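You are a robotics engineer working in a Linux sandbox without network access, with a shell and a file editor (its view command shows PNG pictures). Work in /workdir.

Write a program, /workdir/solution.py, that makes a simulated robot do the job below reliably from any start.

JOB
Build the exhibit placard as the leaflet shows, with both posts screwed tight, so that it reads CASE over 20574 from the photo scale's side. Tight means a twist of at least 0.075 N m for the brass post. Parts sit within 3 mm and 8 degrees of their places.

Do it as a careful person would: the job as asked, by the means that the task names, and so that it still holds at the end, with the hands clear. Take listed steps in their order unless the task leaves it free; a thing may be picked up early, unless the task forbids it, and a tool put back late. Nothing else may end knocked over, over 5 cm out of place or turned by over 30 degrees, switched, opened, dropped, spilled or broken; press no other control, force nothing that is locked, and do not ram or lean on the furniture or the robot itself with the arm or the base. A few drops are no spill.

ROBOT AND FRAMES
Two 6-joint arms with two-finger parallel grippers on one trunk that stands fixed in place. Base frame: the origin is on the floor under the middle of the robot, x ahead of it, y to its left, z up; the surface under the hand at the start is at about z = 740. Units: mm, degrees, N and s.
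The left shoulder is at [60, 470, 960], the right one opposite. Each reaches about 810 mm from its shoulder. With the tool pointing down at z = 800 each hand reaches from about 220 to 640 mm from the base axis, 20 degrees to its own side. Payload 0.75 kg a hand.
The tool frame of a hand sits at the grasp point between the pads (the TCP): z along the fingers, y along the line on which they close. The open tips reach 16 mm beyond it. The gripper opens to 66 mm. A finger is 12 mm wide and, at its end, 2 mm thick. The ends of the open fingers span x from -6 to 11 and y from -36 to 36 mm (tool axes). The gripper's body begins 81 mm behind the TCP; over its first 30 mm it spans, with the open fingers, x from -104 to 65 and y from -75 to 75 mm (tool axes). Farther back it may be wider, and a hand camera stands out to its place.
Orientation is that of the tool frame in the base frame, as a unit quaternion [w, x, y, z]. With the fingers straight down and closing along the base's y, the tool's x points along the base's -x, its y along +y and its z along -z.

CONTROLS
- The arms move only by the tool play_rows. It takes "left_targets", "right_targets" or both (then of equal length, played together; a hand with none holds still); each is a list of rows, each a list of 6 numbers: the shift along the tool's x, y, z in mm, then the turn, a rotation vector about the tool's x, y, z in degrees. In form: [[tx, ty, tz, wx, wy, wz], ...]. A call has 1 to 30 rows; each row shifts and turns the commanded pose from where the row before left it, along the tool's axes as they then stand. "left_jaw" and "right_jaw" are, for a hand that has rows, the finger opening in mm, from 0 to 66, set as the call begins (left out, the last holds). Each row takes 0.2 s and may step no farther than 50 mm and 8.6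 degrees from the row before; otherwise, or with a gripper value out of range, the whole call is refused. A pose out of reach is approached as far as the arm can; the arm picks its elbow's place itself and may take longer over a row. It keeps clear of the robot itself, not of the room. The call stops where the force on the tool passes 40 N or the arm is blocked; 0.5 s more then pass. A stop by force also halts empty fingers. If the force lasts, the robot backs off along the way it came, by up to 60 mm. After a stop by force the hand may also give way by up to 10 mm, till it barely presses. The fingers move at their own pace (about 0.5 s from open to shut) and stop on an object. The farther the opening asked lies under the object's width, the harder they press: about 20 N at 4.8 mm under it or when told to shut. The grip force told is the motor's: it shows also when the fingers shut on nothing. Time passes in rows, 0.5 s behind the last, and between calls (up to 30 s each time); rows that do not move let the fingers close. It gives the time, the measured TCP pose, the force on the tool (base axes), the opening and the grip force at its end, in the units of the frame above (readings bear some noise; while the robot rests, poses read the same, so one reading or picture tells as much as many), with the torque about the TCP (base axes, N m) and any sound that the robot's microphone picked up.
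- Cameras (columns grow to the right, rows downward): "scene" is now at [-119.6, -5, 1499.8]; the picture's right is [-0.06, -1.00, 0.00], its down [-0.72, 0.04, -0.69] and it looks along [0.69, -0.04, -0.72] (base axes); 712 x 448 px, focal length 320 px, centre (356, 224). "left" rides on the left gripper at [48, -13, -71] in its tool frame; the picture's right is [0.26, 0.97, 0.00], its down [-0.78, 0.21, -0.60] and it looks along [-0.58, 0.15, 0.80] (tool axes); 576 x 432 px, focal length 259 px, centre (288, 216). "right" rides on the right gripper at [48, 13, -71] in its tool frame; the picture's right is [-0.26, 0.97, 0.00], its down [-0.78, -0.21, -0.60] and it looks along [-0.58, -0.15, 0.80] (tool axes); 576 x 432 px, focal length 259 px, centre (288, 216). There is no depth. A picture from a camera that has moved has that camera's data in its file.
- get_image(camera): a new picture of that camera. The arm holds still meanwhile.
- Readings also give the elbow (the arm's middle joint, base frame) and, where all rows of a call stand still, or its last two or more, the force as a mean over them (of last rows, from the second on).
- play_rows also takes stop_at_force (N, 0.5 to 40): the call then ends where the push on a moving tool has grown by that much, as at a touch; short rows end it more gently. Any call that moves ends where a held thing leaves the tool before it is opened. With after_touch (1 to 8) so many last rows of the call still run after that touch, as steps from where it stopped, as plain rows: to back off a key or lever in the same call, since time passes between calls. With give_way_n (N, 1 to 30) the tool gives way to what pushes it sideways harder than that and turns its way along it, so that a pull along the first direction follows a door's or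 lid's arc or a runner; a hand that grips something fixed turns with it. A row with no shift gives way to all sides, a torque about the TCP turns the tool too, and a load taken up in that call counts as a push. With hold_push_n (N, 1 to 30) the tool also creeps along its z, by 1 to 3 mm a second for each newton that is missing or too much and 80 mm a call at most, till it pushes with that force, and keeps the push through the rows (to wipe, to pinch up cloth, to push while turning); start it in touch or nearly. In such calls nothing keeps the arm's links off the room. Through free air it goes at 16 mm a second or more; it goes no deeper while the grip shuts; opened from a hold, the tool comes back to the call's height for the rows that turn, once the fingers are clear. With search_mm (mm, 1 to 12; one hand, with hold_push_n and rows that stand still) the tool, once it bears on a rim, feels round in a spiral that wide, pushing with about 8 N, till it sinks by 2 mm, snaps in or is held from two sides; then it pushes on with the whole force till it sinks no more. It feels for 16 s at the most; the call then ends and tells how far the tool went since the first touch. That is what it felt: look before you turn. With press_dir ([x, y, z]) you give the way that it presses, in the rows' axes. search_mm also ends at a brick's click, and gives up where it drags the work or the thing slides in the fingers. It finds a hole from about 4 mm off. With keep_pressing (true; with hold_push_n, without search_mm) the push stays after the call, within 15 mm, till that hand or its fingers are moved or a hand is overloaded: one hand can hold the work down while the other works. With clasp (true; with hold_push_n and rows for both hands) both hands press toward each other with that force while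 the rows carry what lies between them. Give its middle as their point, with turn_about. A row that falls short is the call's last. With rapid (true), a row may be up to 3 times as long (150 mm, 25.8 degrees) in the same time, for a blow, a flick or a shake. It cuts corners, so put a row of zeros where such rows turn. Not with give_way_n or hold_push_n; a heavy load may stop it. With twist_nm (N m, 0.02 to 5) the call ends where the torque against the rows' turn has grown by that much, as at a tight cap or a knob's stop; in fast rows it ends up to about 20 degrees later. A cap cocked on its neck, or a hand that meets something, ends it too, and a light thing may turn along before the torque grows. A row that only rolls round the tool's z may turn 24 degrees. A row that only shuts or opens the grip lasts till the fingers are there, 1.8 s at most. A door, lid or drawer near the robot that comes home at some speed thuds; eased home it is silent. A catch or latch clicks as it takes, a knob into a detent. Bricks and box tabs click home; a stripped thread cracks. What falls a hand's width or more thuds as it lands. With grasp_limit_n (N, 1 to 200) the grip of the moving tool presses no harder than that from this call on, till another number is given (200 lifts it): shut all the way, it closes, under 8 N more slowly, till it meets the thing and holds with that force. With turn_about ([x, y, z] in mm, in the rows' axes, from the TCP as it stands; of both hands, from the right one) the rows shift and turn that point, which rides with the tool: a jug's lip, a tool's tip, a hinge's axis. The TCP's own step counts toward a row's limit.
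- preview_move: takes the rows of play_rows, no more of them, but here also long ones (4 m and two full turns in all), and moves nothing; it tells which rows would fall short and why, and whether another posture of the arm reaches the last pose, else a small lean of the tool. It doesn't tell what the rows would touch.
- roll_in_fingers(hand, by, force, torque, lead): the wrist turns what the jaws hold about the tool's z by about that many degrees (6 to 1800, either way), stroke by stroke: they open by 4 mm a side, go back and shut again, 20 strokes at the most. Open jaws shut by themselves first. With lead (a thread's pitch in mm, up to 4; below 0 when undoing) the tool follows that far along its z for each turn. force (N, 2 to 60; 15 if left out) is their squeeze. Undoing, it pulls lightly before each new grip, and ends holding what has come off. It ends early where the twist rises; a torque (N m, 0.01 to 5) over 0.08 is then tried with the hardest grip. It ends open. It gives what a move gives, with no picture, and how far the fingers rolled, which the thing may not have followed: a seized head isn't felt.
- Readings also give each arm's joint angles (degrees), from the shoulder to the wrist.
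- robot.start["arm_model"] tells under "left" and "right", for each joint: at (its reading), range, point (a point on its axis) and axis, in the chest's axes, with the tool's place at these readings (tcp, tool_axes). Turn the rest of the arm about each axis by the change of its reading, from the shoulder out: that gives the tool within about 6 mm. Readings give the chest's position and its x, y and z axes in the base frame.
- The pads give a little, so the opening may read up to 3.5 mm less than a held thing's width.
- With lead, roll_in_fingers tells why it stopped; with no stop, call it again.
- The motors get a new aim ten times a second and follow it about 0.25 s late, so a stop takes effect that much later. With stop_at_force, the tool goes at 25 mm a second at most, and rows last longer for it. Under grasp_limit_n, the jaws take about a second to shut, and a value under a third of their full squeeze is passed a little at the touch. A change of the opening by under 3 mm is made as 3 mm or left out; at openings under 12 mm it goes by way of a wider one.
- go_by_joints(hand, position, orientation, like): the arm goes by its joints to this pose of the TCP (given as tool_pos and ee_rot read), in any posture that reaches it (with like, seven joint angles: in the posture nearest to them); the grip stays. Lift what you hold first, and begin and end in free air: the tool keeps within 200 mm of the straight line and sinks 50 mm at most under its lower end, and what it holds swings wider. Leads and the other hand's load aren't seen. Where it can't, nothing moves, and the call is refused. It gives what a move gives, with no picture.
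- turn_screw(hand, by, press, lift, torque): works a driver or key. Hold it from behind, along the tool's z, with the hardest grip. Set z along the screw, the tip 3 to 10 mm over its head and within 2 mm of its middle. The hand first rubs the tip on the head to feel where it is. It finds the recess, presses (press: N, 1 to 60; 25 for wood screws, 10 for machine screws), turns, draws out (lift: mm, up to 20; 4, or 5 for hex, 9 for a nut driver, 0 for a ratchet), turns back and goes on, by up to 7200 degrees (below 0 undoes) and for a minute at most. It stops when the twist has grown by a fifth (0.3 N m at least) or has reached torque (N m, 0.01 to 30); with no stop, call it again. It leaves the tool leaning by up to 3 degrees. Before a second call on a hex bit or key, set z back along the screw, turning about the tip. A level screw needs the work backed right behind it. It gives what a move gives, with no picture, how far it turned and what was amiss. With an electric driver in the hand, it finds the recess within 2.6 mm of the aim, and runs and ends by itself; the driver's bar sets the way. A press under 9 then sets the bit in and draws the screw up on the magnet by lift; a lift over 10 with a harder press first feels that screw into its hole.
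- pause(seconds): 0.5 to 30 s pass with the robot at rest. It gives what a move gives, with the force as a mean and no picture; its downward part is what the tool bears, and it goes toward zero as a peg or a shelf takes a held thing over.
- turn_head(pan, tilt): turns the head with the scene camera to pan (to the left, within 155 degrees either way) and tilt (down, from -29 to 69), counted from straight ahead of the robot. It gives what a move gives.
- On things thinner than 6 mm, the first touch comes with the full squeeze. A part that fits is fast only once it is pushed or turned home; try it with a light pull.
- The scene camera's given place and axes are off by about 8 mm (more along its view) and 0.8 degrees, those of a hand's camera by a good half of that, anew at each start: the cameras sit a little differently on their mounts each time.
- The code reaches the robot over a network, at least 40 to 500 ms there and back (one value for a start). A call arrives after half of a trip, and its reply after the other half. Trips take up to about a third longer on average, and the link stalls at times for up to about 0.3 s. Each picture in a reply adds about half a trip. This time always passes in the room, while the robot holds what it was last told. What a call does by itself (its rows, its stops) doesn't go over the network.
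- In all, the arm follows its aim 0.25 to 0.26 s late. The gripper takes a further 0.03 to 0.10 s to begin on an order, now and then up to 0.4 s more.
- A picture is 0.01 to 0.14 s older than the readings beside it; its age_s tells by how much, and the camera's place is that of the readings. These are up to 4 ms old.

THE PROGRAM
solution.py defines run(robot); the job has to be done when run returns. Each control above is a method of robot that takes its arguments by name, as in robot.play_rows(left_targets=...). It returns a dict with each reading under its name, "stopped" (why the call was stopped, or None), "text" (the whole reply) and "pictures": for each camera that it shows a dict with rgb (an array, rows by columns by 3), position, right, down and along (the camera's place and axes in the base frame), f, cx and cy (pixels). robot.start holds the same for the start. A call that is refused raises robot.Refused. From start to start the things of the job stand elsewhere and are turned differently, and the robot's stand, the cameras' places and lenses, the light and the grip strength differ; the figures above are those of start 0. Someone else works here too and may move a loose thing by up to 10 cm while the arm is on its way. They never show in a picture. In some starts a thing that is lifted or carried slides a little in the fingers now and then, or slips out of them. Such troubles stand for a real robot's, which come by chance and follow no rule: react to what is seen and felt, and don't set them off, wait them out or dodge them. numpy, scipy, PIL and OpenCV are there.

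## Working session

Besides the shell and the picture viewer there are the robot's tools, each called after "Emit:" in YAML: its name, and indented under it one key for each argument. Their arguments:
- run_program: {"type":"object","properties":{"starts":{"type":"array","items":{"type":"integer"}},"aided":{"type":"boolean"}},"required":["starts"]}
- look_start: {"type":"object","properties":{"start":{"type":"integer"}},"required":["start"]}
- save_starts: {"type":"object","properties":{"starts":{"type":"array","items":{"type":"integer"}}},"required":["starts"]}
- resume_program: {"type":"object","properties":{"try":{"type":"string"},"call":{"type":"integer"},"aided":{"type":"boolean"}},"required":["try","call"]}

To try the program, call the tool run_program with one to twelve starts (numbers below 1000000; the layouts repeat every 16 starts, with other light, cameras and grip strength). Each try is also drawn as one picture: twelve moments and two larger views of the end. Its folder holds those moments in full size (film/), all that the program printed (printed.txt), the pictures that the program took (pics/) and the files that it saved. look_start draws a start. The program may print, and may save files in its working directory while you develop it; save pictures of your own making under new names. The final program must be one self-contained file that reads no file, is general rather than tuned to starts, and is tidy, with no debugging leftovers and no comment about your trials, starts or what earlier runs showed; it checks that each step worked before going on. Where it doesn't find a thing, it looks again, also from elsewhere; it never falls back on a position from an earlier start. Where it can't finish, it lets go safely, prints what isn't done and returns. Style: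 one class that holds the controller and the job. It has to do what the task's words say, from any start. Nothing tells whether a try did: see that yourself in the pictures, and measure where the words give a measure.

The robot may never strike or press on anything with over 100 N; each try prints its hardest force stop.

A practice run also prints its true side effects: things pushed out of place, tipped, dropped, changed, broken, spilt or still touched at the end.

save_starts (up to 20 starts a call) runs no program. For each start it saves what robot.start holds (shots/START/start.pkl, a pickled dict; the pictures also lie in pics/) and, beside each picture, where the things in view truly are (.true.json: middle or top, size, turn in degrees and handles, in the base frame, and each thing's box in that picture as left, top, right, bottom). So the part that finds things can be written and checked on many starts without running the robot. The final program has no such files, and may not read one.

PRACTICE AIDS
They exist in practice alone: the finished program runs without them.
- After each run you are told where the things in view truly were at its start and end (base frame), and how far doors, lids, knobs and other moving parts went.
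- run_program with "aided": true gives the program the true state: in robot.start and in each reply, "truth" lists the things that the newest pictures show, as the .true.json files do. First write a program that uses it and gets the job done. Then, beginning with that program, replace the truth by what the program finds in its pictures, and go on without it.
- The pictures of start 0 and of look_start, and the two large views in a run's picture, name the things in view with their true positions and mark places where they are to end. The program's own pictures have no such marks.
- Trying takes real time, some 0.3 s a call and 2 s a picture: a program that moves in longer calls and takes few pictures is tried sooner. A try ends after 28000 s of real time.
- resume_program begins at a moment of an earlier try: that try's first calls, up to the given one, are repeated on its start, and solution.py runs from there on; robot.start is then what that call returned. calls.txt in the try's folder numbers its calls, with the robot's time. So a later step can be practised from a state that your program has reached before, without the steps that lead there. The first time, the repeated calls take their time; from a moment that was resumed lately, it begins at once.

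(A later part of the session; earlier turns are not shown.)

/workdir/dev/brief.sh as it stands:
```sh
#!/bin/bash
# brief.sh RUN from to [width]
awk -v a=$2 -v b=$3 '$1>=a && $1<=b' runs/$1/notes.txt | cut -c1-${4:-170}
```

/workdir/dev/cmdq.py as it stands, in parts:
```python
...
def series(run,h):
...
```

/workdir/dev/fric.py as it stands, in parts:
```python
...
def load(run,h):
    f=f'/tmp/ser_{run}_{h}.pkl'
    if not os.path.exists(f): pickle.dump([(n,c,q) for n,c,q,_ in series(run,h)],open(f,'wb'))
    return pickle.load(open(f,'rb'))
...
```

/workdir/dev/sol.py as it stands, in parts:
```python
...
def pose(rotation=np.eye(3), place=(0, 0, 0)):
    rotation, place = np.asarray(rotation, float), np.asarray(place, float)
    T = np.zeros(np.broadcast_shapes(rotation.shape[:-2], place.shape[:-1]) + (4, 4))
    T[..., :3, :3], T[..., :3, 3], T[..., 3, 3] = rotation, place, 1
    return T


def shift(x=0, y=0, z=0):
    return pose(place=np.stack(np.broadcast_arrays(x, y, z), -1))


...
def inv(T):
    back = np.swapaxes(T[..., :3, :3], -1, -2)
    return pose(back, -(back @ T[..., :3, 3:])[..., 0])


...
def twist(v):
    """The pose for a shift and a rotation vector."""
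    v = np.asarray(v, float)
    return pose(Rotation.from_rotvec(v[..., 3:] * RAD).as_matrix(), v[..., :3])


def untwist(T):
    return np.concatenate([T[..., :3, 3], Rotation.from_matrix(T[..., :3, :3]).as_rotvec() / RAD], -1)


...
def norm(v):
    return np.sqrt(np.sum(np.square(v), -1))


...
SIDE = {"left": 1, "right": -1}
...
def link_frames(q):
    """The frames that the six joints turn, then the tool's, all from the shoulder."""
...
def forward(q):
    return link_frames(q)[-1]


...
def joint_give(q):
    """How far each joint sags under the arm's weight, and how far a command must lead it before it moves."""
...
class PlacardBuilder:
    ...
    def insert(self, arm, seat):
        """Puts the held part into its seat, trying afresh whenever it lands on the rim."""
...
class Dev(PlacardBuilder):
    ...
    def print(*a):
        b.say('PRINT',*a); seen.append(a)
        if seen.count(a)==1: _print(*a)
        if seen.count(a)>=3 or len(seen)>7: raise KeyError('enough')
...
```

View /workdir/v/a.png

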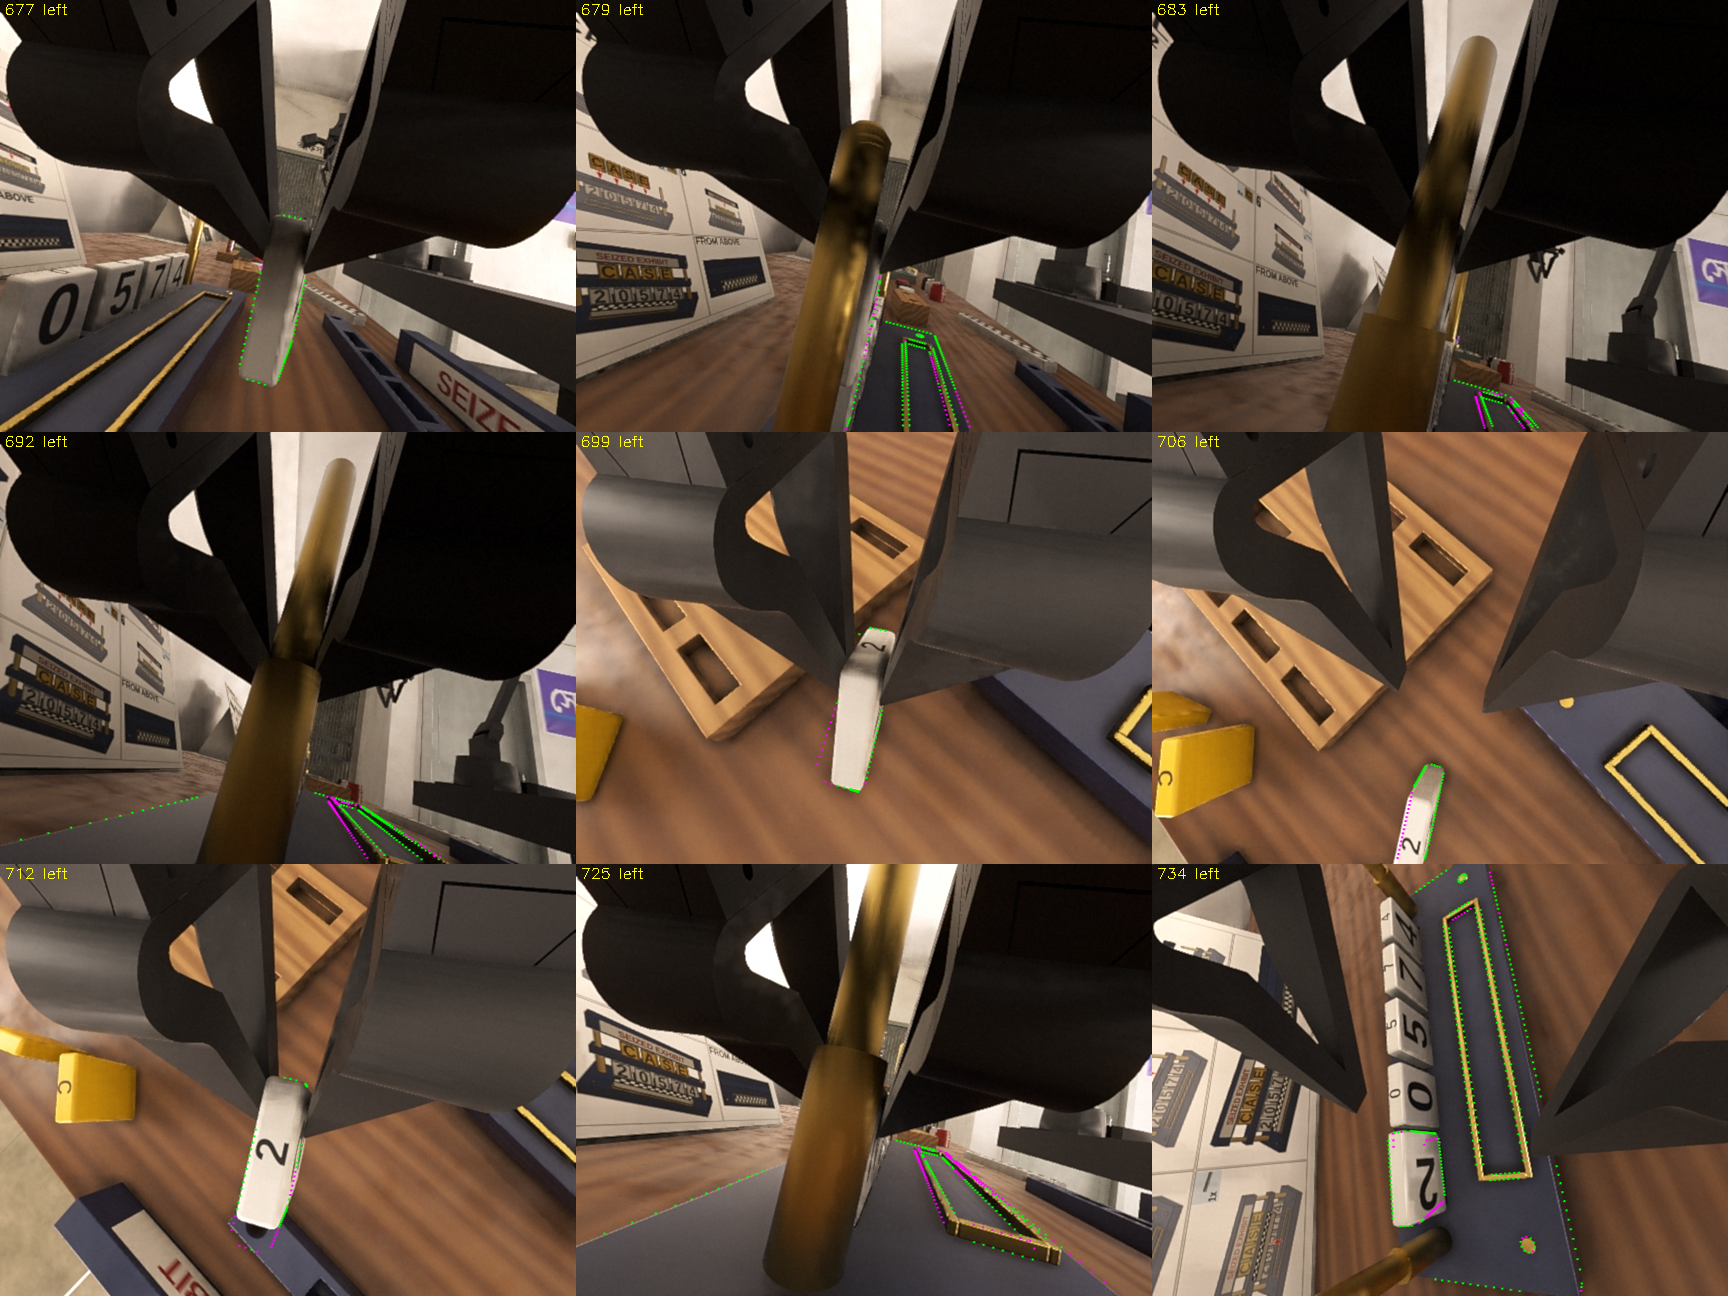

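```bash
cd /workdir && for s in 34 42; do echo == $s; grep -E "PRINT|>> (recover)|PECK|PLAN|SCREWED" runs/023_start$s/notes.txt | cut -c1-150 | awk '/PECK/{n[$3]++; if(++c>3 && $4>6){k++; next}} /PLAN/{if(k)print "   ..."k" more"; c=0;k=0} {print}' | grep -v "PECK.* -\?[0-3]\.[0-9] aim"; done; grep -h SCREWED runs/023_*/notes.txt | awk '{printf "%s/%s ",$3,$4}'
```

```text
== 34
58 PLAN post 6 right w 11 pad [  0.   0. 118.] lean -50 off 0 take 2.3 give inf station [360.  60. 894.] 98 0
72 PLAN post 6 left w 16 pad [ 0.  0. 45.] lean -40 off 0 take 2.8 give 0.8 
203 SCREWED 1448.0 0.090
203 PLAN post 7 right w 16 pad [ 0.  0. 45.] lean -30 off 0 take 1.7 give 0.5 
337 SCREWED 1456.0 0.090
337 PLAN number 14 left w 12 pad [ 0.  0. 38.] lean -30 off 13 take 1.4 give 0.9 
364 PECK number 9.8 aim [0. 0.] hover [ 2.7   1.7  18.09] seen [  4.95   1.31   4.65   0.33 -16.51   0.04] F [-3.   3.6  8.3]
372 PECK number 34.4 aim [-2.   -0.66] hover [-2.29 -5.13 25.85] seen [ 0.66 -2.08 33.4   2.2  -3.15  0.06] F [-5.7  7.4  0.9]
380 PECK number 41.3 aim [-2.    0.38] hover [-0.13 -0.61 34.76] seen [-3.57 -1.24 40.88  2.15 -1.39 -0.04] F [ 1.5 -2.7  0.1]
494 PRINT Setback: the number doesn't go into its place.
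494 >> recover t=999
   ...11 more
499 PLAN number 14 left w 12 pad [ 1. -0. 36.] lean -50 off 0 take 0.0 give inf station [ 271. -102.  740.] 73 0
506 PLAN number 14 left w 12 pad [ 0.  0. 38.] lean -20 off 0 take 0.2 give 0.3 
533 PLAN number 15 left w 12 pad [ 0.  0. 38.] lean -0 off 0 take 0.0 give 0.0 
556 PECK number 5.1 aim [0. 0.] hover [-0.11  0.22 15.24] seen [ 1.24  0.76  5.04 -0.09 -0.14 -0.09] F [-3.2  2.2  7. ]
572 PLAN number 12 left w 12 pad [ 0.  0. 38.] lean -0 off 0 take 0.0 give 0.2 
600 PLAN number 13 left w 12 pad [ 0.  0. 38.] lean 10 off 0 take 0.2 give 0.8 
630 PLAN number 16 left w 12 pad [ 0.  0. 38.] lean -40 off 13 take 2.9 give 2.2 
651 PECK number 11.5 aim [0. 0.] hover [-0.53  0.26 13.61] seen [ 0.45  1.09 11.33 -0.05 -0.44  0.04] F [-8.1  7.3  8.1]
660 PECK number 12.1 aim [-0.22 -0.54] hover [ 0.21 -1.53 13.42] seen [ 1.88  0.57 11.88  0.35 -0.64  0.14] F [-5.8  4.9  6.4]
680 PLAN rail 1 left w 24 pad [ 0.  0. 15.] lean -14 off 0 take 1.2 give 0.1 
729 PLAN letter 11 left w 12 pad [ 0.  0. 38.] lean -20 off 0 take 0.8 give 0.9 
758 PLAN letter 8 left w 12 pad [ 0.  0. 38.] lean -10 off 0 take 0.1 give 0.1 
789 PLAN letter 9 left w 12 pad [ 0.  0. 38.] lean 10 off 0 take 0.2 give 0.7 
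817 PLAN letter 10 left w 12 pad [ 0.  0. 38.] lean -0 off 0 take 0.0 give inf station [278.  31. 740.] 154 0
834 PLAN letter 10 right w 12 pad [ 0.  0. 38.] lean -20 off 0 take 0.2 give 0.4 
857 PECK letter 14.3 aim [0. 0.] hover [-1.13  1.49 13.4 ] seen [ 2.65 -2.35 13.8  -0.39 -1.49 -0.04] F [ 4.5  4.8 10.6]
876 PLAN title 2 right w 22 pad [ 0.  0. 25.] lean -7 off 0 take 0.0 give inf station [340. -30. 740.] -82 0
893 PLAN title 2 left w 22 pad [ 0.  0. 25.] lean -14 off 0 take 0.1 give 0.1 
929 PLAN scale 4 right w 24 pad [ 0.  0. 20.] lean -7 off 0 take 0.1 give 2.0 
965 PRINT The placard is built.
== 42
66 PLAN letter 9 left w 40 pad [ 0.  1. 39.] lean -45 off 0 take 2.6 give inf station [260. 121. 740.] -100 0
82 PLAN title 2 right w 22 pad [22.  0. 25.] lean 28 off 12 take 7.6 give inf station [ 308. -139.  740.] 85 0
82 PLAN post 7 right w 11 pad [  0.   0. 118.] lean -50 off 0 take 2.3 give inf station [401.  58. 879.] 137 0
94 PLAN post 7 left w 16 pad [ 0.  0. 45.] lean -40 off 0 take 2.9 give 0.8 
250 SCREWED 1432.0 0.180
250 PLAN post 6 right w 16 pad [ 0.  0. 45.] lean -30 off 0 take 1.7 give 0.5 
524 SCREWED 1458.0 0.130
524 PLAN title 2 right w 22 pad [22.  0. 25.] lean 28 off 12 take 7.2 give inf station [ 269. -108.  740.] 87 0
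524 PLAN number 14 left w 12 pad [ 0.  0. 38.] lean -20 off 0 take 0.2 give 0.7 
555 PLAN number 12 left w 12 pad [ 0.  0. 38.] lean -10 off 0 take 0.0 give 1.2 
578 PECK number 11.8 aim [0. 0.] hover [ 0.06  0.9  15.83] seen [ 1.34  3.99 11.61  0.47 -0.71  0.28] F [-1.   0.9  7.8]
594 PLAN number 16 left w 12 pad [ 0.  0. 38.] lean -10 off 0 take 1.4 give 0.4 
623 PLAN number 15 left w 12 pad [ 0.  0. 38.] lean -30 off 0 take 0.5 give 0.8 
645 PECK number 11.7 aim [0. 0.] hover [ 1.   -0.4  17.65] seen [ 2.57  2.35 11.37  0.36 -0.95 -0.06] F [-0.7  2.2 12.6]
661 PLAN number 13 left w 12 pad [ 0.  0. 38.] lean -40 off 13 take 1.5 give 2.6 
697 PLAN title 2 right w 22 pad [22.  0. 25.] lean -35 off 12 take 7.0 give inf station [ 283. -138.  740.] -83 0
697 PLAN rail 1 left w 24 pad [ 0.  0. 15.] lean -21 off 0 take 1.4 give 0.3 
721 PECK rail 80.0 aim [0. 0.] hover [ 1.15  2.   88.75] seen [ 0.79  1.66 76.12  0.13 -1.62  0.32] F [0.1 2.5 6.4]
733 PECK rail 79.1 aim [-0.39 -0.83] hover [ 2.33  0.95 88.74] seen [ 0.16  1.61 75.84  0.37 -1.35  0.05] F [-4.4  4.   2.4]
742 PECK rail 88.5 aim [-0.47 -1.63] hover [-0.96 -1.61 84.33] seen [ 1.68  2.26 86.62  0.84 -0.81 -0.1 ] F [ 7.9 -5.1 -1. ]
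783 PLAN title 2 right w 22 pad [22.  0. 25.] lean -35 off 12 take 7.0 give inf station [373. -32. 740.] -83 0
783 PLAN letter 8 left w 12 pad [ 0.  0. 38.] lean -0 off 0 take 0.0 give 0.1 
805 PECK letter 9.4 aim [0. 0.] hover [-1.86 -0.96 17.06] seen [-2.66 -3.89  9.26 -1.03  0.5  -0.32] F [ 4.3 -3.3  7.8]
817 PECK letter 9.0 aim [1.33 1.94] hover [ 0.   -1.19 19.93] seen [-3.54 -1.66  8.72 -1.1   1.   -0.1 ] F [-2.7  1.9  6.8]
834 PLAN letter 11 left w 12 pad [ 0.  0. 38.] lean -20 off 13 take 1.2 give 0.6 
859 PECK letter 11.4 aim [0. 0.] hover [-0.21  1.01 14.65] seen [-2.4  -4.46 11.25 -0.71  0.47  0.18] F [-3.8  3.   5.1]
875 PLAN letter 10 left w 12 pad [ 0.  0. 38.] lean -20 off 0 take 0.2 give 2.1 
898 PECK letter 30.9 aim [0. 0.] hover [-5.06 -3.93 25.69] seen [-2.24 -4.92 30.6  -0.98  0.86 -0.14] F [ 6.1 -4.5  0.6]
907 PECK letter 29.6 aim [1.12 2.  ] hover [-1.51 -1.36 25.81] seen [-2.38 -2.46 29.37 -1.1   0.69 -0.05] F [ 8.  -4.7  0. ]
916 PECK letter 26.6 aim [2. 2.] hover [-1.14 -2.12 23.03] seen [-1.74 -2.69 26.27 -1.11  0.92 -0.42] F [ 8.  -5.3 -0.4]
   ...3 more
974 PLAN letter 9 left w 12 pad [ 0.  0. 38.] lean -40 off 0 take 0.8 give 1.7 
995 PECK letter 11.1 aim [0. 0.] hover [ 0.4  -0.13 14.53] seen [-2.25 -1.42 10.95 -0.01  0.52  0.11] F [0.7 0.3 5.1]
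1016 PLAN title 2 right w 22 pad [22.  0. 25.] lean -28 off 12 take 6.9 give inf station [355. -44. 740.] -50 0
1032 PLAN title 2 left w 22 pad [ 0.  0. 25.] lean -21 off 0 take 0.2 give 0.3 
1056 PECK title 22.7 aim [0. 0.] hover [ 2.01  1.83 28.69] seen [ 2.19  2.6  21.43  0.59 -0.52  0.06] F [ 4.1 -3.2  5.7]
1067 PECK title 20.0 aim [-1.1 -1.3] hover [-0.85  0.4  27.38] seen [-1.49  1.17 19.03  0.56 -0.41 -0.14] F [1.7 2.1 8.1]
1078 PECK title 22.9 aim [-0.35 -1.88] hover [ 0.11  1.17 27.74] seen [ 2.15 -0.71 21.62  0.26 -0.55  0.26] F [-2.4  2.4  7.6]
   ...1 more
1115 PLAN scale 4 right w 24 pad [ 0.  0. 20.] lean 21 off 0 take 0.7 give 2.8 
1153 PRINT The placard is built.
1650.0/0.120 1424.0/0.170 1440.0/0.140 1448.0/0.180 1448.0/0.090 1456.0/0.090 1650.0/0.110 1440.0/0.140 1432.0/0.120 1490.0/0.120 1464.0/0.200 1440.0/0.190 1650.0/0.130 1424.0/0.130 1432.0/0.180 1458.0/0.130 1650.0/0.080 1432.0/0.100 1424.0/0.100 1432.0/0.090 1432.0/0.150 1650.0/0.120 1490.0/0.170 1432.0/0.130 
```

```bash
cd /workdir && dev/brief.sh 023_start34 337 382 165; echo; dev/brief.sh 023_start42 885 975 150 | grep -v "track"; python3 dev/show.py 023_start34 345-381 4 .75
```

```text
337 SCREWED 1456.0 0.090
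337 >> put ('number', 14) t=807
337 PLAN number 14 left w 12 pad [ 0.  0. 38.] lean -30 off 13 take 1.4 give 0.9 
337 >> pick ('number', 14) t=807
342    track l number 14 True  1.00 n90 s1 [-0.2 -0.1  0.5 -0.1  0.1  0.2]
344    track l number 14 True  0.99 n89 s0 [ 0.2 -0.2  0.   0.  -0.   0.1]
348    track l number 14 True  0.80 n44 s0 [ 0.8  0.1  0.2  0.  -0.3 -0.8] 0.81 n44 s0 [ 0.8  0.1  0.3  0.  -0.2 -0.8]
350    track l base 0 True  0.84 n115 s1 [-0.6 -0.3 -0.3  0.2 -0.1 -0.1] 0.84 n115 s2 [-0.7 -0.6 -0.5  0.4 -0.1 -0.3]
350    track l number 14 True  0.98 n53 s0 [ 0.1  0.1 -0.1  0.1 -0.4  0. ]
353    track l base 0 True  0.85 n132 s1 [ 0.2 -0.2 -0.   0.3 -0.1 -0.1] 0.85 n132 s1 [ 0.2 -0.2 -0.1  0.3 -0.1 -0.1]
353    track l number 14 True  0.85 n46 s1 [ 0.   0.1 -0.   0.  -0.1  0.2] 0.89 n49 s1 [-0.1  0.1 -0.1 -0.  -0.1  0.5]
364    track l base 0 True  0.78 n110 s2 [-0.4  0.1 -0.1  0.3 -0.1 -0. ] 0.77 n109 s1 [-0.5  0.1 -0.1  0.4 -0.1 -0.1]
364    track l number 14 True STRAYED 0.73 n16 s0 [-0.2  0.  -0.2  0.  -0.   0.1] 0.93 n25 s6 [  4.4   0.2   4.5   0.3 -16.6   0.1]
364    truth [467.0, 161.0, 777.0] yaw -91.0 tilt 0 [752.0, 802.0] est [464.5  158.37 780.6 ] -92 17
364 PECK number 9.8 aim [0. 0.] hover [ 2.7   1.7  18.09] seen [  4.95   1.31   4.65   0.33 -16.51   0.04] F [-3.   3.6  8.3]
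365    <play_rows> left hand out of reach, approached as far as the arm can: row 6 (row 6: joint 2 at its end (1 is at the shoulder); short by 3.0 mm and 3.0 degrees
366    track l base 0 True  0.85 n133 s0 [ 0.  -0.2 -0.1  0.   0.  -0.1] 0.83 n131 s0 [-0.  -0.4 -0.2  0.   0.1 -0.2]
366    track l number 14 True  0.77 n47 s2 [ 0.5  0.1 -0.   0.1  0.1  0.6] 0.87 n52 s2 [-2.3  0.   0.  -0.   0.1  0.8]
367    <play_rows> left hand out of reach, approached as far as the arm can: row 1 (row 1: joint 2 at its end (1 is at the shoulder); short by 8.0 mm and 1.0 degrees
368    <play_rows> left hand out of reach, approached as far as the arm can: row 1 (row 1: joint 2 at its end (1 is at the shoulder); short by 9.0 mm and 1.0 degrees
369    <play_rows> left hand out of reach, approached as far as the arm can: row 1 (row 1: joint 2 at its end (1 is at the shoulder); short by 6.0 mm and 1.0 degrees
370    <play_rows> left hand out of reach, approached as far as the arm can: row 1 (row 1: joint 2 at its end (1 is at the shoulder); short by 7.0 mm and 1.0 degrees
371    <play_rows> left hand out of reach, approached as far as the arm can: row 2 (row 2: joint 2 at its end (1 is at the shoulder); short by 4.0 mm and 1.0 degrees
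372    track l base 0 True  0.84 n130 s0 [-0.1 -0.3 -0.2  0.  -0.  -0. ] 0.83 n129 s0 [-0.2 -0.4 -0.3  0.1  0.  -0.1]
372    track l number 14 True  0.74 n45 s1 [ 0.3  0.  -0.1  0.   0.2  0.2] 0.76 n48 s2 [ 6.3  0.1 -0.  -0.2  0.4  0.4]
372    truth [463.0, 162.0, 806.0] yaw -91.0 tilt 13 [777.0, 835.0] est [460.31 157.09 810.33] -92 4
372 PECK number 34.4 aim [-2.   -0.66] hover [-2.29 -5.13 25.85] seen [ 0.66 -2.08 33.4   2.2  -3.15  0.06] F [-5.7  7.4  0.9]
373    <play_rows> left hand out of reach, approached as far as the arm can: row 1 (row 1: joint 2 at its end (1 is at the shoulder); short by 4.0 mm and 1.0 degrees
374    track l base 0 True  0.84 n129 s1 [-0.1  0.  -0.3  0.1  0.  -0. ] 0.84 n130 s0 [-0.2  0.1 -0.2  0.1 -0.   0. ]
374    track l number 14 True  0.77 n47 s0 [ 0.   0.   0.  -0.   0.2  0.1] 0.81 n51 s1 [ 5.9  0.1  0.1 -0.2  0.4  0.3]
375    <play_rows> left hand out of reach, approached as far as the arm can: row 1 (row 1: joint 2 at its end (1 is at the shoulder); short by 3.0 mm and 1.0 degrees
376    <play_rows> left hand out of reach, approached as far as the arm can: row 1 (row 1: joint 2 at its end (1 is at the shoulder); short by 4.0 mm and 1.0 degrees
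377    <play_rows> left hand out of reach, approached as far as the arm can: row 1 (row 1: joint 2 at its end (1 is at the shoulder); short by 3.0 mm and 1.0 degrees
378    <play_rows> left hand out of reach, approached as far as the arm can: row 1 (row 1: joint 2 at its end (1 is at the shoulder); short by 3.0 mm and 1.0 degrees
380    track l base 0 True  0.90 n131 s1 [ 0.2 -0.3  0.1  0.   0.1 -0.1] 0.90 n130 s0 [ 0.2 -0.7 -0.1  0.1  0.1 -0.3]
380    track l number 14 True  0.77 n47 s0 [0.6 0.  0.  0.  0.  0.1] 0.82 n51 s1 [ 6.   0.1  0.1 -0.1  0.3  0.2]
380    truth [464.0, 165.0, 813.0] yaw -91.0 tilt 15 [784.0, 843.0] est [461.27 160.49 817.85] -92 2
380 PECK number 41.3 aim [-2.    0.38] hover [-0.13 -0.61 34.76] seen [-3.57 -1.24 40.88  2.15 -1.39 -0.04] F [ 1.5 -2.7  0.1]
382    track l base 0 True  0.87 n129 s1 [-0.3  0.1 -0.4  0.1  0.  -0.1] 0.86 n128 s1 [-0.5  0.  -0.4  0.1  0.  -0.1]
382    track l number 14 True  0.77 n47 s0 [0.5 0.  0.1 0.  0.1 0. ] 0.82 n51 s0 [ 2.4  0.1  0.1 -0.1  0.2  0.2]

898    truth [516.0, 56.0, 868.0] yaw -91.0 tilt 0 [843.0, 893.0] est [518.35  53.97 867.76] -91 1
898 PECK letter 30.9 aim [0. 0.] hover [-5.06 -3.93 25.69] seen [-2.24 -4.92 30.6  -0.98  0.86 -0.14] F [ 6.1 -4.5  0.6]
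907    truth [514.0, 55.0, 867.0] yaw -90.0 tilt 0 [842.0, 892.0] est [515.71  53.8  866.55] -91 1
907 PECK letter 29.6 aim [1.12 2.  ] hover [-1.51 -1.36 25.81] seen [-2.38 -2.46 29.37 -1.1   0.69 -0.05] F [ 8.  -4.7  0. ]
916    truth [514.0, 56.0, 865.0] yaw -91.0 tilt 0 [839.0, 890.0] est [515.61  54.53 863.46] -91 1
916 PECK letter 26.6 aim [2. 2.] hover [-1.14 -2.12 23.03] seen [-1.74 -2.69 26.27 -1.11  0.92 -0.42] F [ 8.  -5.3 -0.4]
925    truth [514.0, 57.0, 862.0] yaw -90.0 tilt 1 [837.0, 887.0] est [515.84  55.57 861.36] -91 0
925 PECK letter 24.3 aim [1.89 1.61] hover [-1.39 -2.22 22.97] seen [-0.47 -3.09 24.13 -1.07  0.43  0.23] F [10.2 -7.4  0. ]
944    truth [515.0, 55.0, 850.0] yaw -90.0 tilt 1 [824.0, 875.0] est [516.52  54.08 848.31] -91 1
944 PECK letter 11.8 aim [1.39 1.49] hover [-2.27 -2.61 21.36] seen [-1.62 -4.09 11.7  -0.94  0.32  0.18] F [ 7.9 -5.3 -0.8]
955    truth [513.0, 54.0, 855.0] yaw -91.0 tilt 1 [830.0, 881.0] est [514.65  52.76 853.83] -91 1
955 PECK letter 17.5 aim [1.28 2.33] hover [ 0.31  1.2  17.16] seen [-3.01 -2.35 17.31 -0.95  0.62 -0.19] F [ 8.2 -6.8 -0.9]
970    truth [512.0, 57.0, 837.0] yaw -90.0 tilt 1 [812.0, 862.0] est [513.75  55.16 835.87] -91 1
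970 PECK letter -0.4 aim [2.44 1.58] hover [ 2.82  0.81 13.86] seen [-0.56 -1.21 -0.58 -0.34  0.59  0.14] F [-2.5  2.1  7.7]
973 >> confirm ('letter', 10) t=2066
974    truth [512.0, 57.0, 837.0] yaw -91.0 tilt 0 [812.0, 862.0] est [513.66  55.14 835.92] -91 1
974 PUT letter [-0.54 -0.62 -0.54  0.78  0.5  -0.25]
974 >> put ('letter', 9) t=2066
974 PLAN letter 9 left w 12 pad [ 0.  0. 38.] lean -40 off 0 take 0.8 give 1.7 
974 >> pick ('letter', 9) t=2066
[348, 350, 353, 364, 366, 372, 374, 380]
```

View /workdir/v/a.png

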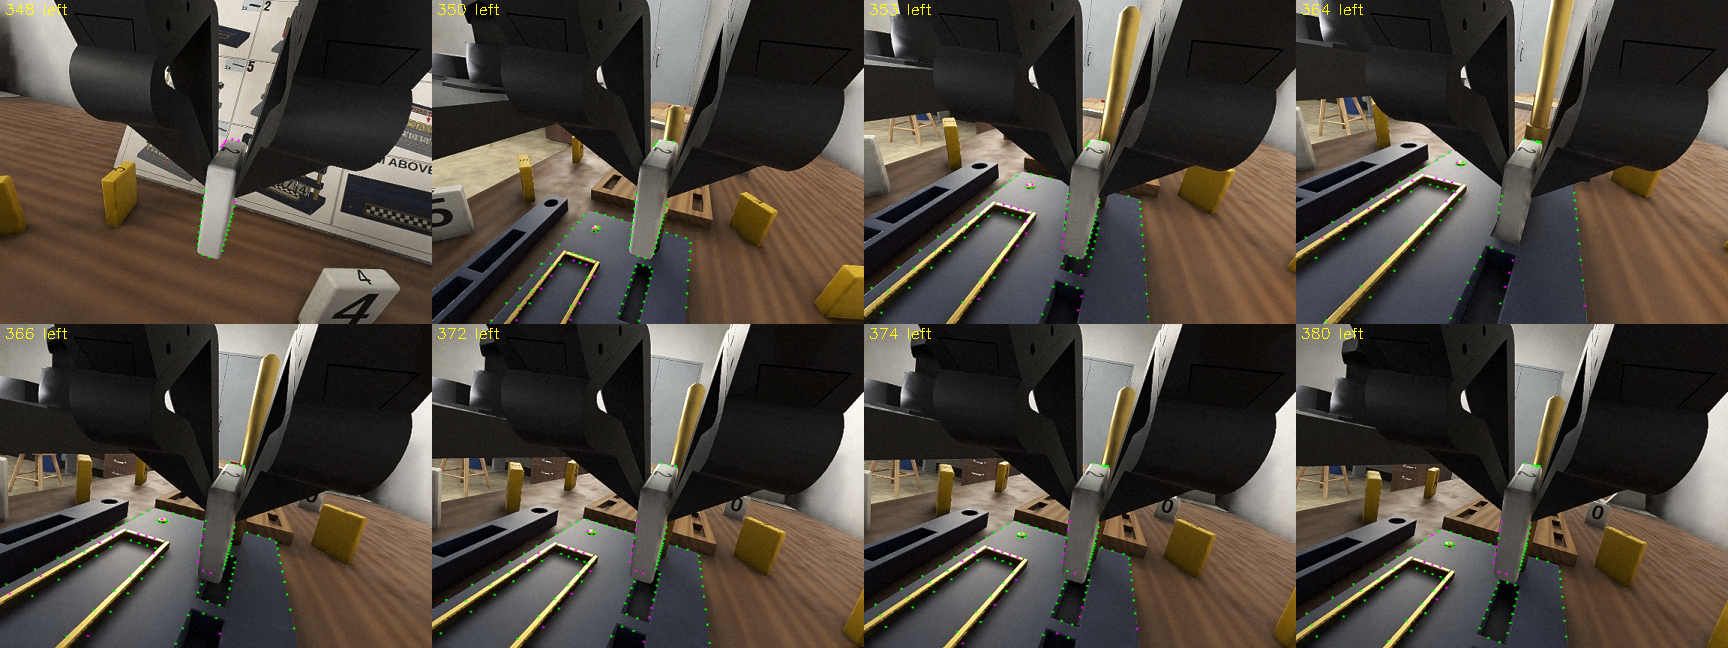

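```bash
cd /workdir && grep -H "STRAYED" runs/02[23]_*/notes.txt | grep -v -E "023_start(44|36)" | awk '{print $4}' | sort | uniq -c; grep -H "STRAYED" runs/02[23]_*/notes.txt | grep -v -E "023_start(44|36)" | grep -E "number|letter|post" | sed 's/runs\///; s/\/notes.txt//; s/_start/_/; s/ *track//; s/True STRAYED//' | sed -E 's/\[[^]]*\] ([01]\.[0-9]+ n)/\1/' | cut -c1-130 | head -70; python3 dev/cmdq.py 023_start42 886 900 left | cut -c1-200
```

```text
      6 base
     16 letter
      8 number
      3 post
      2 rail
      4 title
022_22:507 l number 12  0.78 n45 s2 1.00 n60 s1 [ 0.4  0.  -5.5  0.1 -0.8  0.3]
022_22:763 l letter 9  0.77 n20 s1 1.00 n24 s3 [-0.9 -0.2  0.3  0.2  0.9 -0.7]
022_22:810 l letter 8  0.78 n38 s1 0.98 n48 s3 [ 3.5  0.2 -1.5  0.8 -5.8 -0.1]
022_23:240 r post 6  0.74 n72 s1 0.87 n83 s4 [-8.6 -4.2  2.5 -2.6  6.   6. ]
022_25:335 r number 14  0.75 n44 s1 0.92 n54 s2 [-1.6 -0.3 -0.8 -0.   2.4  0.8]
022_26:704 l letter 11  0.75 n33 s2 0.93 n42 s8 [-3.  -1.3  2.3 -0.7  1.3 -0. ]
023_33:607 l letter 11  0.84 n42 s1 1.00 n50 s0 [-0.2 -0.2 -0.1 -0.  -0.2 -0.1]
023_33:634 l letter 8  0.80 n37 s3 1.00 n46 s1 [ 0.  -0.3 -0.8  0.  -1.8 -0.4]
023_34:364 l number 14  0.73 n16 s0 0.93 n25 s6 [  4.4   0.2   4.5   0.3 -16.6   0.1]
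023_34:443 l number 14  0.73 n45 s10 0.89 n55 s0 [ 2.  -0.2 -1.7 -0.  -1.2  0.1]
023_34:558 l number 15  0.84 n32 s3 1.00 n37 s1 [-0.4 -0.1 -5.4 -0.2  0.4  0.1]
023_34:825 l letter 10  0.78 n38 s4 1.00 n52 s4 [ 0.3 -0.2 -5.6  0.7 -2.4 -0.5]
023_34:850 r letter 10  0.83 n44 s1 0.97 n57 s9 [-1.6 -0.  -0.7  1.   7.4 -0.4]
023_35:647 l letter 10  0.80 n72 s1 0.93 n84 s0 [ 0.9 -0.4 -0.9 -0.   0.1  0.4]
023_37:581 l letter 10  0.77 n50 s8 0.93 n62 s1 [ 0.1 -2.6 -1.1 -7.6 -0.   0.3]
023_37:631 l letter 9  0.85 n35 s3 1.00 n41 s2 [-0.4 -0.1 -1.1  0.3  0.5 -0.3]
023_38:600 l letter 8  0.81 n73 s1 0.97 n57 s0 [ 0.5  0.6 -0.6  0.1  0.1  1.3]
023_42:74 l letter 9  0.78 n50 s3 0.94 n61 s1 [-0.2 -2.1 -0.3 -7.3  0.1  0.3]
023_42:270 l post 6  0.56 n29 s5 0.79 n41 s9 [ -2.    1.2 -18.5  -2.1  -0.4  -0.1]
023_42:807 l letter 8  0.77 n34 s1 0.95 n41 s0 [-0.  -0.2 -0.8 -0.1 -0.6 -0. ]
023_46:188 r post 6  0.70 n64 s1 0.81 n74 s4 [-5.8 -5.2  3.6 -3.8  4.3  1.2]
023_46:490 r number 16  0.70 n45 s0 0.99 n67 s1 [ 0.3 -3.1 -3.2 -6.5 -0.3  0.2]
023_46:493 r number 16  0.76 n52 s1 0.98 n63 s2 [-0.3  2.8  3.6  6.8  0.4 -0.2]
023_46:581 l letter 8  0.84 n76 s0 0.96 n86 s0 [ 0.4 -0.   0.   0.   0.1  0.4]
023_46:587 l letter 8  0.84 n42 s1 0.98 n51 s1 [ 1.7  0.4 -3.9  0.2 -2.8 -0.2]
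023_47:484 r number 12  0.80 n40 s7 0.98 n52 s2 [ 0.7  0.6 -5.3  0.3 -2.6 -0. ]
023_47:713 l letter 9  0.67 n29 s2 0.83 n35 s2 [ 7.8 -0.2 -1.7  0.1 -9.8  0.5]
886 [-36.5  53.7  28.9 -18.4  85.   51.8] [ 0.35  3.85 -5.37  0.51  3.24 -1.12] 0.0 sag [1.49 0.52]
888 [-36.8  51.1  30.7 -18.4  84.2  52.4] [ 0.39  4.43 -4.1   0.3   2.39 -0.93] 0.0 sag [1.48 0.52]
889 [-36.8  51.2  30.5 -18.   84.3  52.4] [ 0.42  4.34 -3.84 -0.06  2.28 -0.84] 0.0 sag [1.48 0.52]
890 [-36.9  50.3  40.  -18.5  76.1  54.7] [ 0.48  3.84 -3.42  0.3   2.26 -0.65] 0.0 sag [1.48 0.53]
891 [-36.9  50.3  40.9 -18.6  75.2  54.8] [ 0.42  3.66 -3.44  0.33  2.23 -0.49] 0.0 sag [1.48 0.53]
893 [-37.   50.6  41.8 -18.6  74.2  54.8] [ 0.39  3.24 -2.37  0.3   1.57 -0.53] 0.0 sag [1.48 0.52]
894 [-36.4  50.6  41.7 -18.6  74.3  54.8] [-0.16  3.23 -2.33  0.32  1.54 -0.53] 0.0 sag [1.48 0.52]
895 [-36.3  50.6  41.7 -18.6  74.3  54.8] [-0.27  3.23 -2.33  0.32  1.54 -0.54] 0.0 sag [1.48 0.52]
896 [-36.2  50.6  41.7 -18.6  74.3  54.8] [-0.37  3.24 -2.33  0.32  1.54 -0.54] 0.0 sag [1.48 0.52]
897 [-36.1  50.5  40.8 -18.2  75.5  54.2] [-0.28  3.34 -2.37  0.04  1.6  -0.13] 0.0 sag [1.48 0.52]
899 [-36.6  49.7  42.1 -18.3  74.9  54.2] [ 0.24  3.6  -2.41  0.21  1.4  -0.07] 0.0 sag [1.47 0.52]
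```

```bash
cd /workdir && cat dev/cmdq.py; python3 dev/cmdq.py 023_start42 882 972 left | cut -c1-120 | awk 'NR<8 || NR%5==0'; python3 dev/show.py 023_start42 887,898,931,943 4 .8
```

```text
# python3 dev/cmdq.py RUN a b hand : commanded against measured joints
import sys,pickle; sys.path.insert(0,'/workdir/dev')
from sol import *
def series(run,h):
    st,log=pickle.load(open(f'/workdir/runs/{run}/log.pkl','rb')); sh=shift(*np.round(st['chest position'])+[60,470*SIDE[h],0]); C=None; f=-SIDE[h]; out=[]
    for n,(name,a,r) in enumerate(log,1):
        if 'refused' in r or name=='get_image': continue
        P=lambda p,o:pose(Rotation.from_quat([*o[1:],o[0]]).as_matrix(),p)
        if name=='go_by_joints' and a['hand']==h: C=P(a['position'],a['orientation'])
        elif name=='play_rows' and h+'_targets' in a and C is not None:
            for row in a[h+'_targets']: C=C@twist(row)
            if r['stopped'] or 'out of reach' in r['text']: C=P(r[h+'_tool_pos'],r[h+'_ee_rot']); out.append((n,None,None,None)); continue
            out.append((n,inverse(inv(sh)@C),np.delete(r[h+'_joint angles'],2)*[f,1,1,f,1,f],r[h+'_joint angles'][2]))
    return out
if __name__=='__main__':
  for n,c,q,j3 in series(sys.argv[1],sys.argv[4]):
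    if int(sys.argv[2])<=n<=int(sys.argv[3]): print(n,'stop' if c is None else '%s %s %s sag %s'%(np.round(c,1),np.round(q-c,2),j3,np.round(joint_give(q)[0][1:3],2)))
882 [-22.2  50.4  60.5  -0.7  46.8  -3.6] [ 0.28  2.97 -0.99  0.11  1.34  0.  ] 0.0 sag [1.45 0.5 ]
883 [-22.2  50.4  60.5  -0.7  46.8  -3.6] [ 0.18  2.77 -0.89  0.11  1.04  0.  ] 0.0 sag [1.44 0.5 ]
884 [-22.2  45.2  57.1  -0.6  54.   -3.6] [ 0.18  3.07 -0.42  0.22  0.96 -0.18] 0.0 sag [1.44 0.52]
886 [-36.5  53.7  28.9 -18.4  85.   51.8] [ 0.35  3.85 -5.37  0.51  3.24 -1.12] 0.0 sag [1.49 0.52]
888 [-36.8  51.1  30.7 -18.4  84.2  52.4] [ 0.39  4.43 -4.1   0.3   2.39 -0.93] 0.0 sag [1.48 0.52]
889 [-36.8  51.2  30.5 -18.   84.3  52.4] [ 0.42  4.34 -3.84 -0.06  2.28 -0.84] 0.0 sag [1.48 0.52]
890 [-36.9  50.3  40.  -18.5  76.1  54.7] [ 0.48  3.84 -3.42  0.3   2.26 -0.65] 0.0 sag [1.48 0.53]
894 [-36.4  50.6  41.7 -18.6  74.3  54.8] [-0.16  3.23 -2.33  0.32  1.54 -0.53] 0.0 sag [1.48 0.52]
901 [-36.9  49.9  42.7 -18.3  74.1  54.2] [ 0.39  3.25 -1.92  0.27  1.27 -0.17] 0.0 sag [1.47 0.52]
906 [-36.7  50.   42.2 -18.5  74.6  54.1] [-0.04  3.13 -2.45  0.69  1.8  -0.21] 0.0 sag [1.47 0.52]
913 [-36.6  49.4  43.9 -18.3  73.5  55. ] [ 0.04  3.19 -1.97  0.37  1.23 -0.59] 0.0 sag [1.47 0.52]
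920 [-37.2  49.4  43.7 -18.2  73.3  54.8] [ 0.61  3.27 -1.92  0.33  1.36 -0.3 ] 0.0 sag [1.47 0.52]
926 [-36.9  52.   40.3 -17.9  75.4  53.5] [ 0.15  1.65 -1.47  0.34  1.72 -0.26] 0.0 sag [1.48 0.52]
937 [-36.7  49.5  43.5 -17.9  73.3  54. ] [-0.18  3.55 -2.21  0.33  1.45  0.06] 0.0 sag [1.47 0.52]
942 [-36.7  50.   45.2 -18.1  71.2  55.3] [-0.15  3.19 -2.24  0.39  1.5  -0.6 ] 0.0 sag [1.47 0.52]
951 [-37.3  50.7  45.1 -18.2  72.6  55.2] [ 0.45  1.61 -1.51  0.34  1.34 -0.52] 0.0 sag [1.46 0.52]
960 [-36.4  50.3  45.7 -18.3  71.8  55.3] [-0.39  1.7  -1.29  0.3   1.55 -0.44] 0.0 sag [1.46 0.52]
965 [-37.   50.8  47.3 -18.4  69.7  56. ] [ 0.26  1.81 -2.1   0.3   1.81 -0.45] 0.0 sag [1.47 0.52]
972 [-36.7  50.1  47.3 -18.9  68.2  56.2] [-0.01  2.42 -1.17  0.38  1.47 -0.22] 0.0 sag [1.47 0.52]Traceback (most recent call last):
  File "/workdir/dev/show.py", line 8, in <module>
    name,a,r=log[n-1]; im=cv2.resize(r['pictures'][a['camera']]['rgb'][:,:,::-1],None,fx=k,fy=k,interpolation=cv2.INTER_CUBIC)
                                                   ~^^^^^^^^^^
KeyError: 'camera'
```

View /workdir/v/a.png

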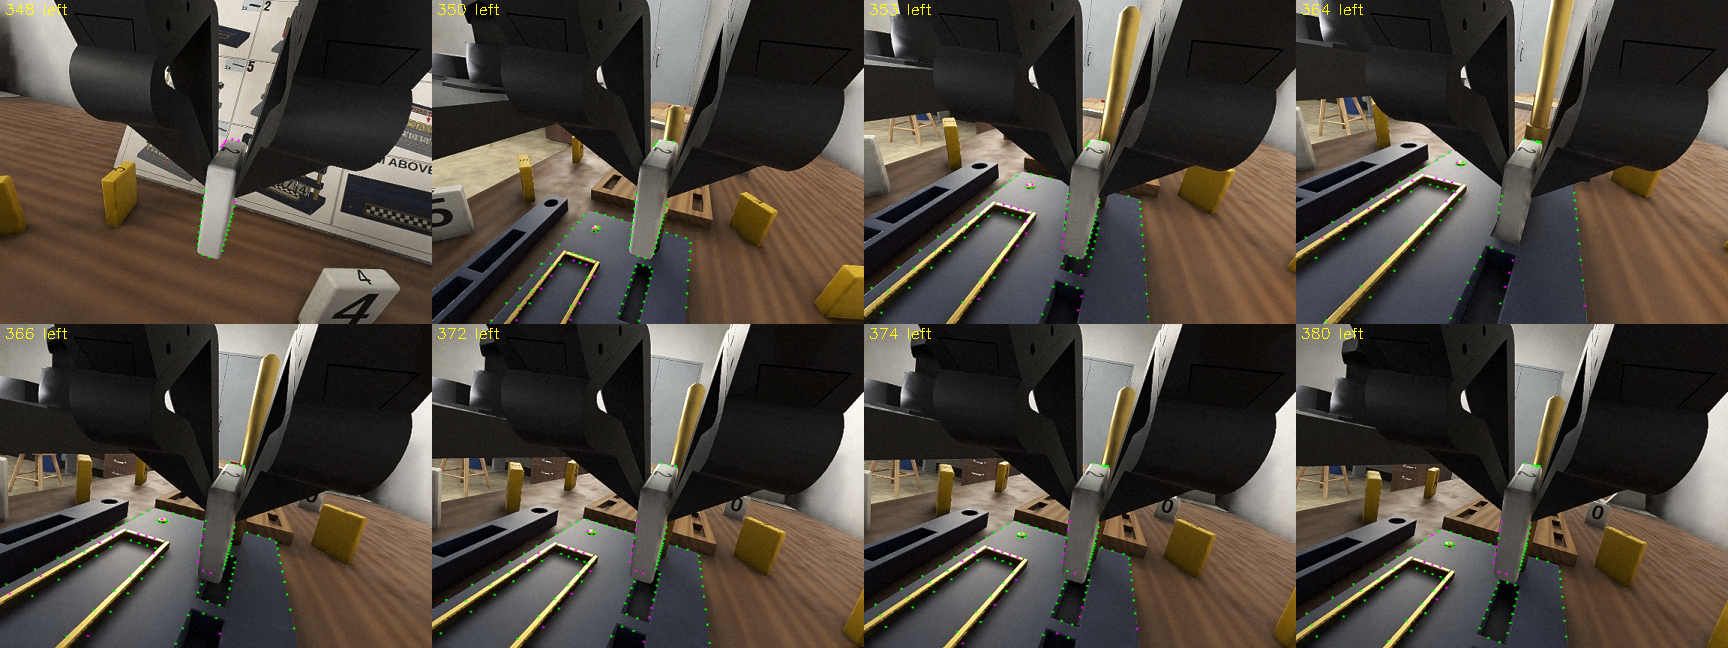

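```bash
cd /workdir && cat > /tmp/rad.py <<'E'
import sys; sys.path.insert(0,'/workdir/dev')
from cmdq import *
import glob
def rad(run,h):
    out=[]
    for n,c,q,j3 in series(run,h):
        if c is None: out.append((n,np.nan)); continue
        W=lambda q:norm(link_frames(q)[4][:3,3])
        out.append((n,W(q-joint_give(q)[0])-W(c)))
    return np.array(out)
o=rad(sys.argv[1],sys.argv[2])
for k in range(0,len(o),12): print(int(o[k,0]),'%.1f'%np.nanmedian(o[k:k+12,1]),'S' if np.isnan(o[k:k+12,1]).any() else '',end=' | ')
E
python3 /tmp/rad.py 023_start42 left; echo; grep -E "out of reach|go_by|stopped|REFUSED" runs/023_start42/notes.txt | awk '$1>640 && $1<900' | cut -c1-250; python3 /tmp/rad.py 023_start42 right;  echo; python3 /tmp/rad.py 023_start33 left
```

```text
2 0.8  | 47 0.1  | 78 1.1  | 107 1.5  | 131 2.8  | 147 0.9  | 166 0.5  | 179 0.9  | 192 0.9  | 206 0.9 S | 219 -0.0  | 233 -0.1  | 246 0.3  | 529 1.3  | 545 1.3  | 561 2.2  | 576 1.7  | 591 2.0  | 609 1.7  | 622 2.0  | 640 1.7  | 654 2.5  | 670 2.4  | 685 2.6  | 703 2.8  | 719 3.4  | 734 2.8  | 749 2.8  | 763 2.8  | 776 2.8  | 794 3.4  | 809 2.9  | 823 2.9  | 838 2.4  | 854 3.5  | 868 3.1  | 884 3.8  | 901 3.6  | 915 3.6  | 936 3.8  | 952 3.4  | 968 2.2  | 988 2.9  | 1003 3.0  | 1036 1.6  | 1053 2.1  | 1068 2.7  | 1083 2.4  | 1102 2.9  | 
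4 1.4  | 40 0.1  | 90 -0.1  | 256 0.2  | 278 -0.2  | 297 -1.0  | 310 -1.0  | 323 -1.0  | 337 -1.8  | 350 -1.3  | 363 -1.9  | 377 -1.8  | 390 -2.6  | 403 -1.9  | 416 -2.4  | 429 -2.2  | 442 -2.0  | 455 -1.0  | 469 -1.0  | 482 0.1 S | 495 0.7  | 509 1.1  | 522 -0.4  | 1028 -0.1  | 1125 -0.6  | 1141 0.5  | 
2 1.8  | 47 -0.2  | 67 -0.4  | 83 -1.5  | 108 -1.0  | 133 -1.2  | 152 0.3  | 165 -0.2  | 178 0.1  | 192 0.4 S | 205 0.7  | 219 0.3  | 232 0.9  | 391 0.3  | 406 0.9  | 422 1.2  | 437 0.9  | 454 0.2  | 468 0.2  | 485 1.0  | 500 -0.2  | 517 0.1  | 532 0.4  | 550 0.6  | 566 0.7  | 580 1.1  | 595 0.5  | 612 0.5  | 628 -0.0  | 643 -0.4  | 657 -1.0  | 676 0.6  | 689 0.2  | 706 -0.3  | 719 0.3  | 738 -0.2  | 754 -0.2  | 
```

```bash
cd /workdir && cat > /tmp/rad2.py <<'E'
import sys,pickle; sys.path.insert(0,'/workdir/dev')
from sol import *
def series(run,h,dig,mode):
    st,log=pickle.load(open(f'/workdir/runs/{run}/log.pkl','rb')); sh=shift(*np.round(st['chest position'])+[60,470*SIDE[h],0]); f=-SIDE[h]
    res={}
    for dig,mode in ((9,0),(1,0),(2,0),(9,1),(9,2)):
      C=None; out=[]
      for n,(name,a,r) in enumerate(log,1):
        if 'refused' in r or name=='get_image': continue
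        P=lambda p,o:pose(Rotation.from_quat([*o[1:],o[0]]).as_matrix(),p)
        if name=='go_by_joints' and a['hand']==h: C=P(a['position'],a['orientation'])
        elif name=='play_rows' and h+'_targets' in a and C is not None:
            for row in a[h+'_targets']:
                row=np.round(row,dig)
                if mode==2 and norm(row[:3])<.05: row[:3]=0
                if mode==2 and norm(row[3:])<.05: row[3:]=0
                C=C@twist(row)
            if r['stopped'] or 'out of reach' in r['text']: C=None; continue
            q=np.delete(r[h+'_joint angles'],2)*[f,1,1,f,1,f]
            out.append(np.r_[n,(sh@forward(q-joint_give(q)[0]))[:3,3]-C[:3,3],untwist(inv(C)@sh@forward(q-joint_give(q)[0]))[3:]])
      o=np.array(out); res[dig,mode]=o
      if mode!=1: print(dig,mode,' | '.join('%d %s'%(o[k,0],np.median(o[k:k+40,1:],0).round(1)) for k in range(0,len(o),80)))
    print([ (n,name) for n,(name,a,r) in enumerate(log,1) if name=='go_by_joints' and a['hand']==h])
    print(log[600][1] if log[600][0]!='get_image' else log[601][1])
series(sys.argv[1],sys.argv[2],0,0)
E
python3 /tmp/rad2.py 023_start42 left | cut -c1-420; sed -n 600,603p runs/023_start42/calls.txt | cut -c1-300
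```

```text
9 0 2 [ 1.6 -1.  -0.1 -0.1  0.   0. ] | 175 [ 1.4 -1.1  2.  -0.   0.2  0. ] | 585 [ 3.3  0.2  6.6 -0.3 -0.3 -0.1] | 688 [ 1.9 -0.  -0.6  0.3  0.2 -0.2] | 792 [ 3.5 -1.8  8.8  0.2  0.1 -0.1] | 894 [ 2.3 -1.  -5.1  0.4  0.4 -0.1] | 1006 [ 1.7 -0.3 -4.3  0.3  0.4 -0.1]
1 0 2 [ 1.2  0.3  1.4 -0.2 -0.  -0. ] | 175 [ 1.1 -0.7  2.4 -0.5  0.5 -0.2] | 585 [ 3.6 -0.9  5.9 -0.7 -0.6  0.5] | 688 [-1.4 -2.3 -3.2  0.8  1.3  1.2] | 792 [ 3.2 -2.9  9.4  0.6 -0.2  1.8] | 894 [-1.6 -1.9 -6.2  0.7  1.3  1.4] | 1006 [-2.9 -1.6 -4.8  0.3  1.2  1.6]
2 0 2 [ 1.7 -1.  -0.1 -0.1  0.   0. ] | 175 [ 1.7 -1.   2.1 -0.   0.2 -0. ] | 585 [ 3.2 -0.1  6.4 -0.3 -0.2 -0.1] | 688 [ 1.6 -0.3 -1.   0.3  0.2 -0.2] | 792 [ 3.1 -2.2  8.3  0.1  0.2 -0.2] | 894 [ 2.3 -1.6 -5.6  0.4  0.4 -0.3] | 1006 [ 1.6 -1.2 -4.7  0.3  0.4 -0.3]
9 2 2 [ 1.6 -0.4 -0.1 -0.1  0.   0.1] | 175 [ 1.6 -1.3  2.1  0.   0.2  0.3] | 585 [ 4.1 -0.7  6.4 -0.2 -0.5 -0.1] | 688 [ 2.4 -0.5 -1.   0.5 -0.   0.1] | 792 [ 4.6 -2.8  7.3  0.   0.5  0.3] | 894 [ 1.9 -1.5 -5.4  0.9 -0.   0.5] | 1006 [ 1.4  0.  -4.5  0.9  0.1  0.4]
[(1, 'go_by_joints'), (251, 'go_by_joints')]
{'left_targets': [[0.0, 0.0, 0.0, 0.0, 0.0, 0.0], [0.0, 0.0, 0.0, 0.0, 0.0, 0.0], [0.0, 0.0, 0.0, 0.0, 0.0, 0.0], [0.0, 0.0, 0.0, 0.0, 0.0, 0.0], [0.0, 0.0, 0.0, 0.0, 0.0, 0.0]], 'left_jaw': 0.0}
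600 1388.1 s play_rows
601 1390.3 s play_rows
602 1393.6 s play_rows
603 1394.1 s get_image
```

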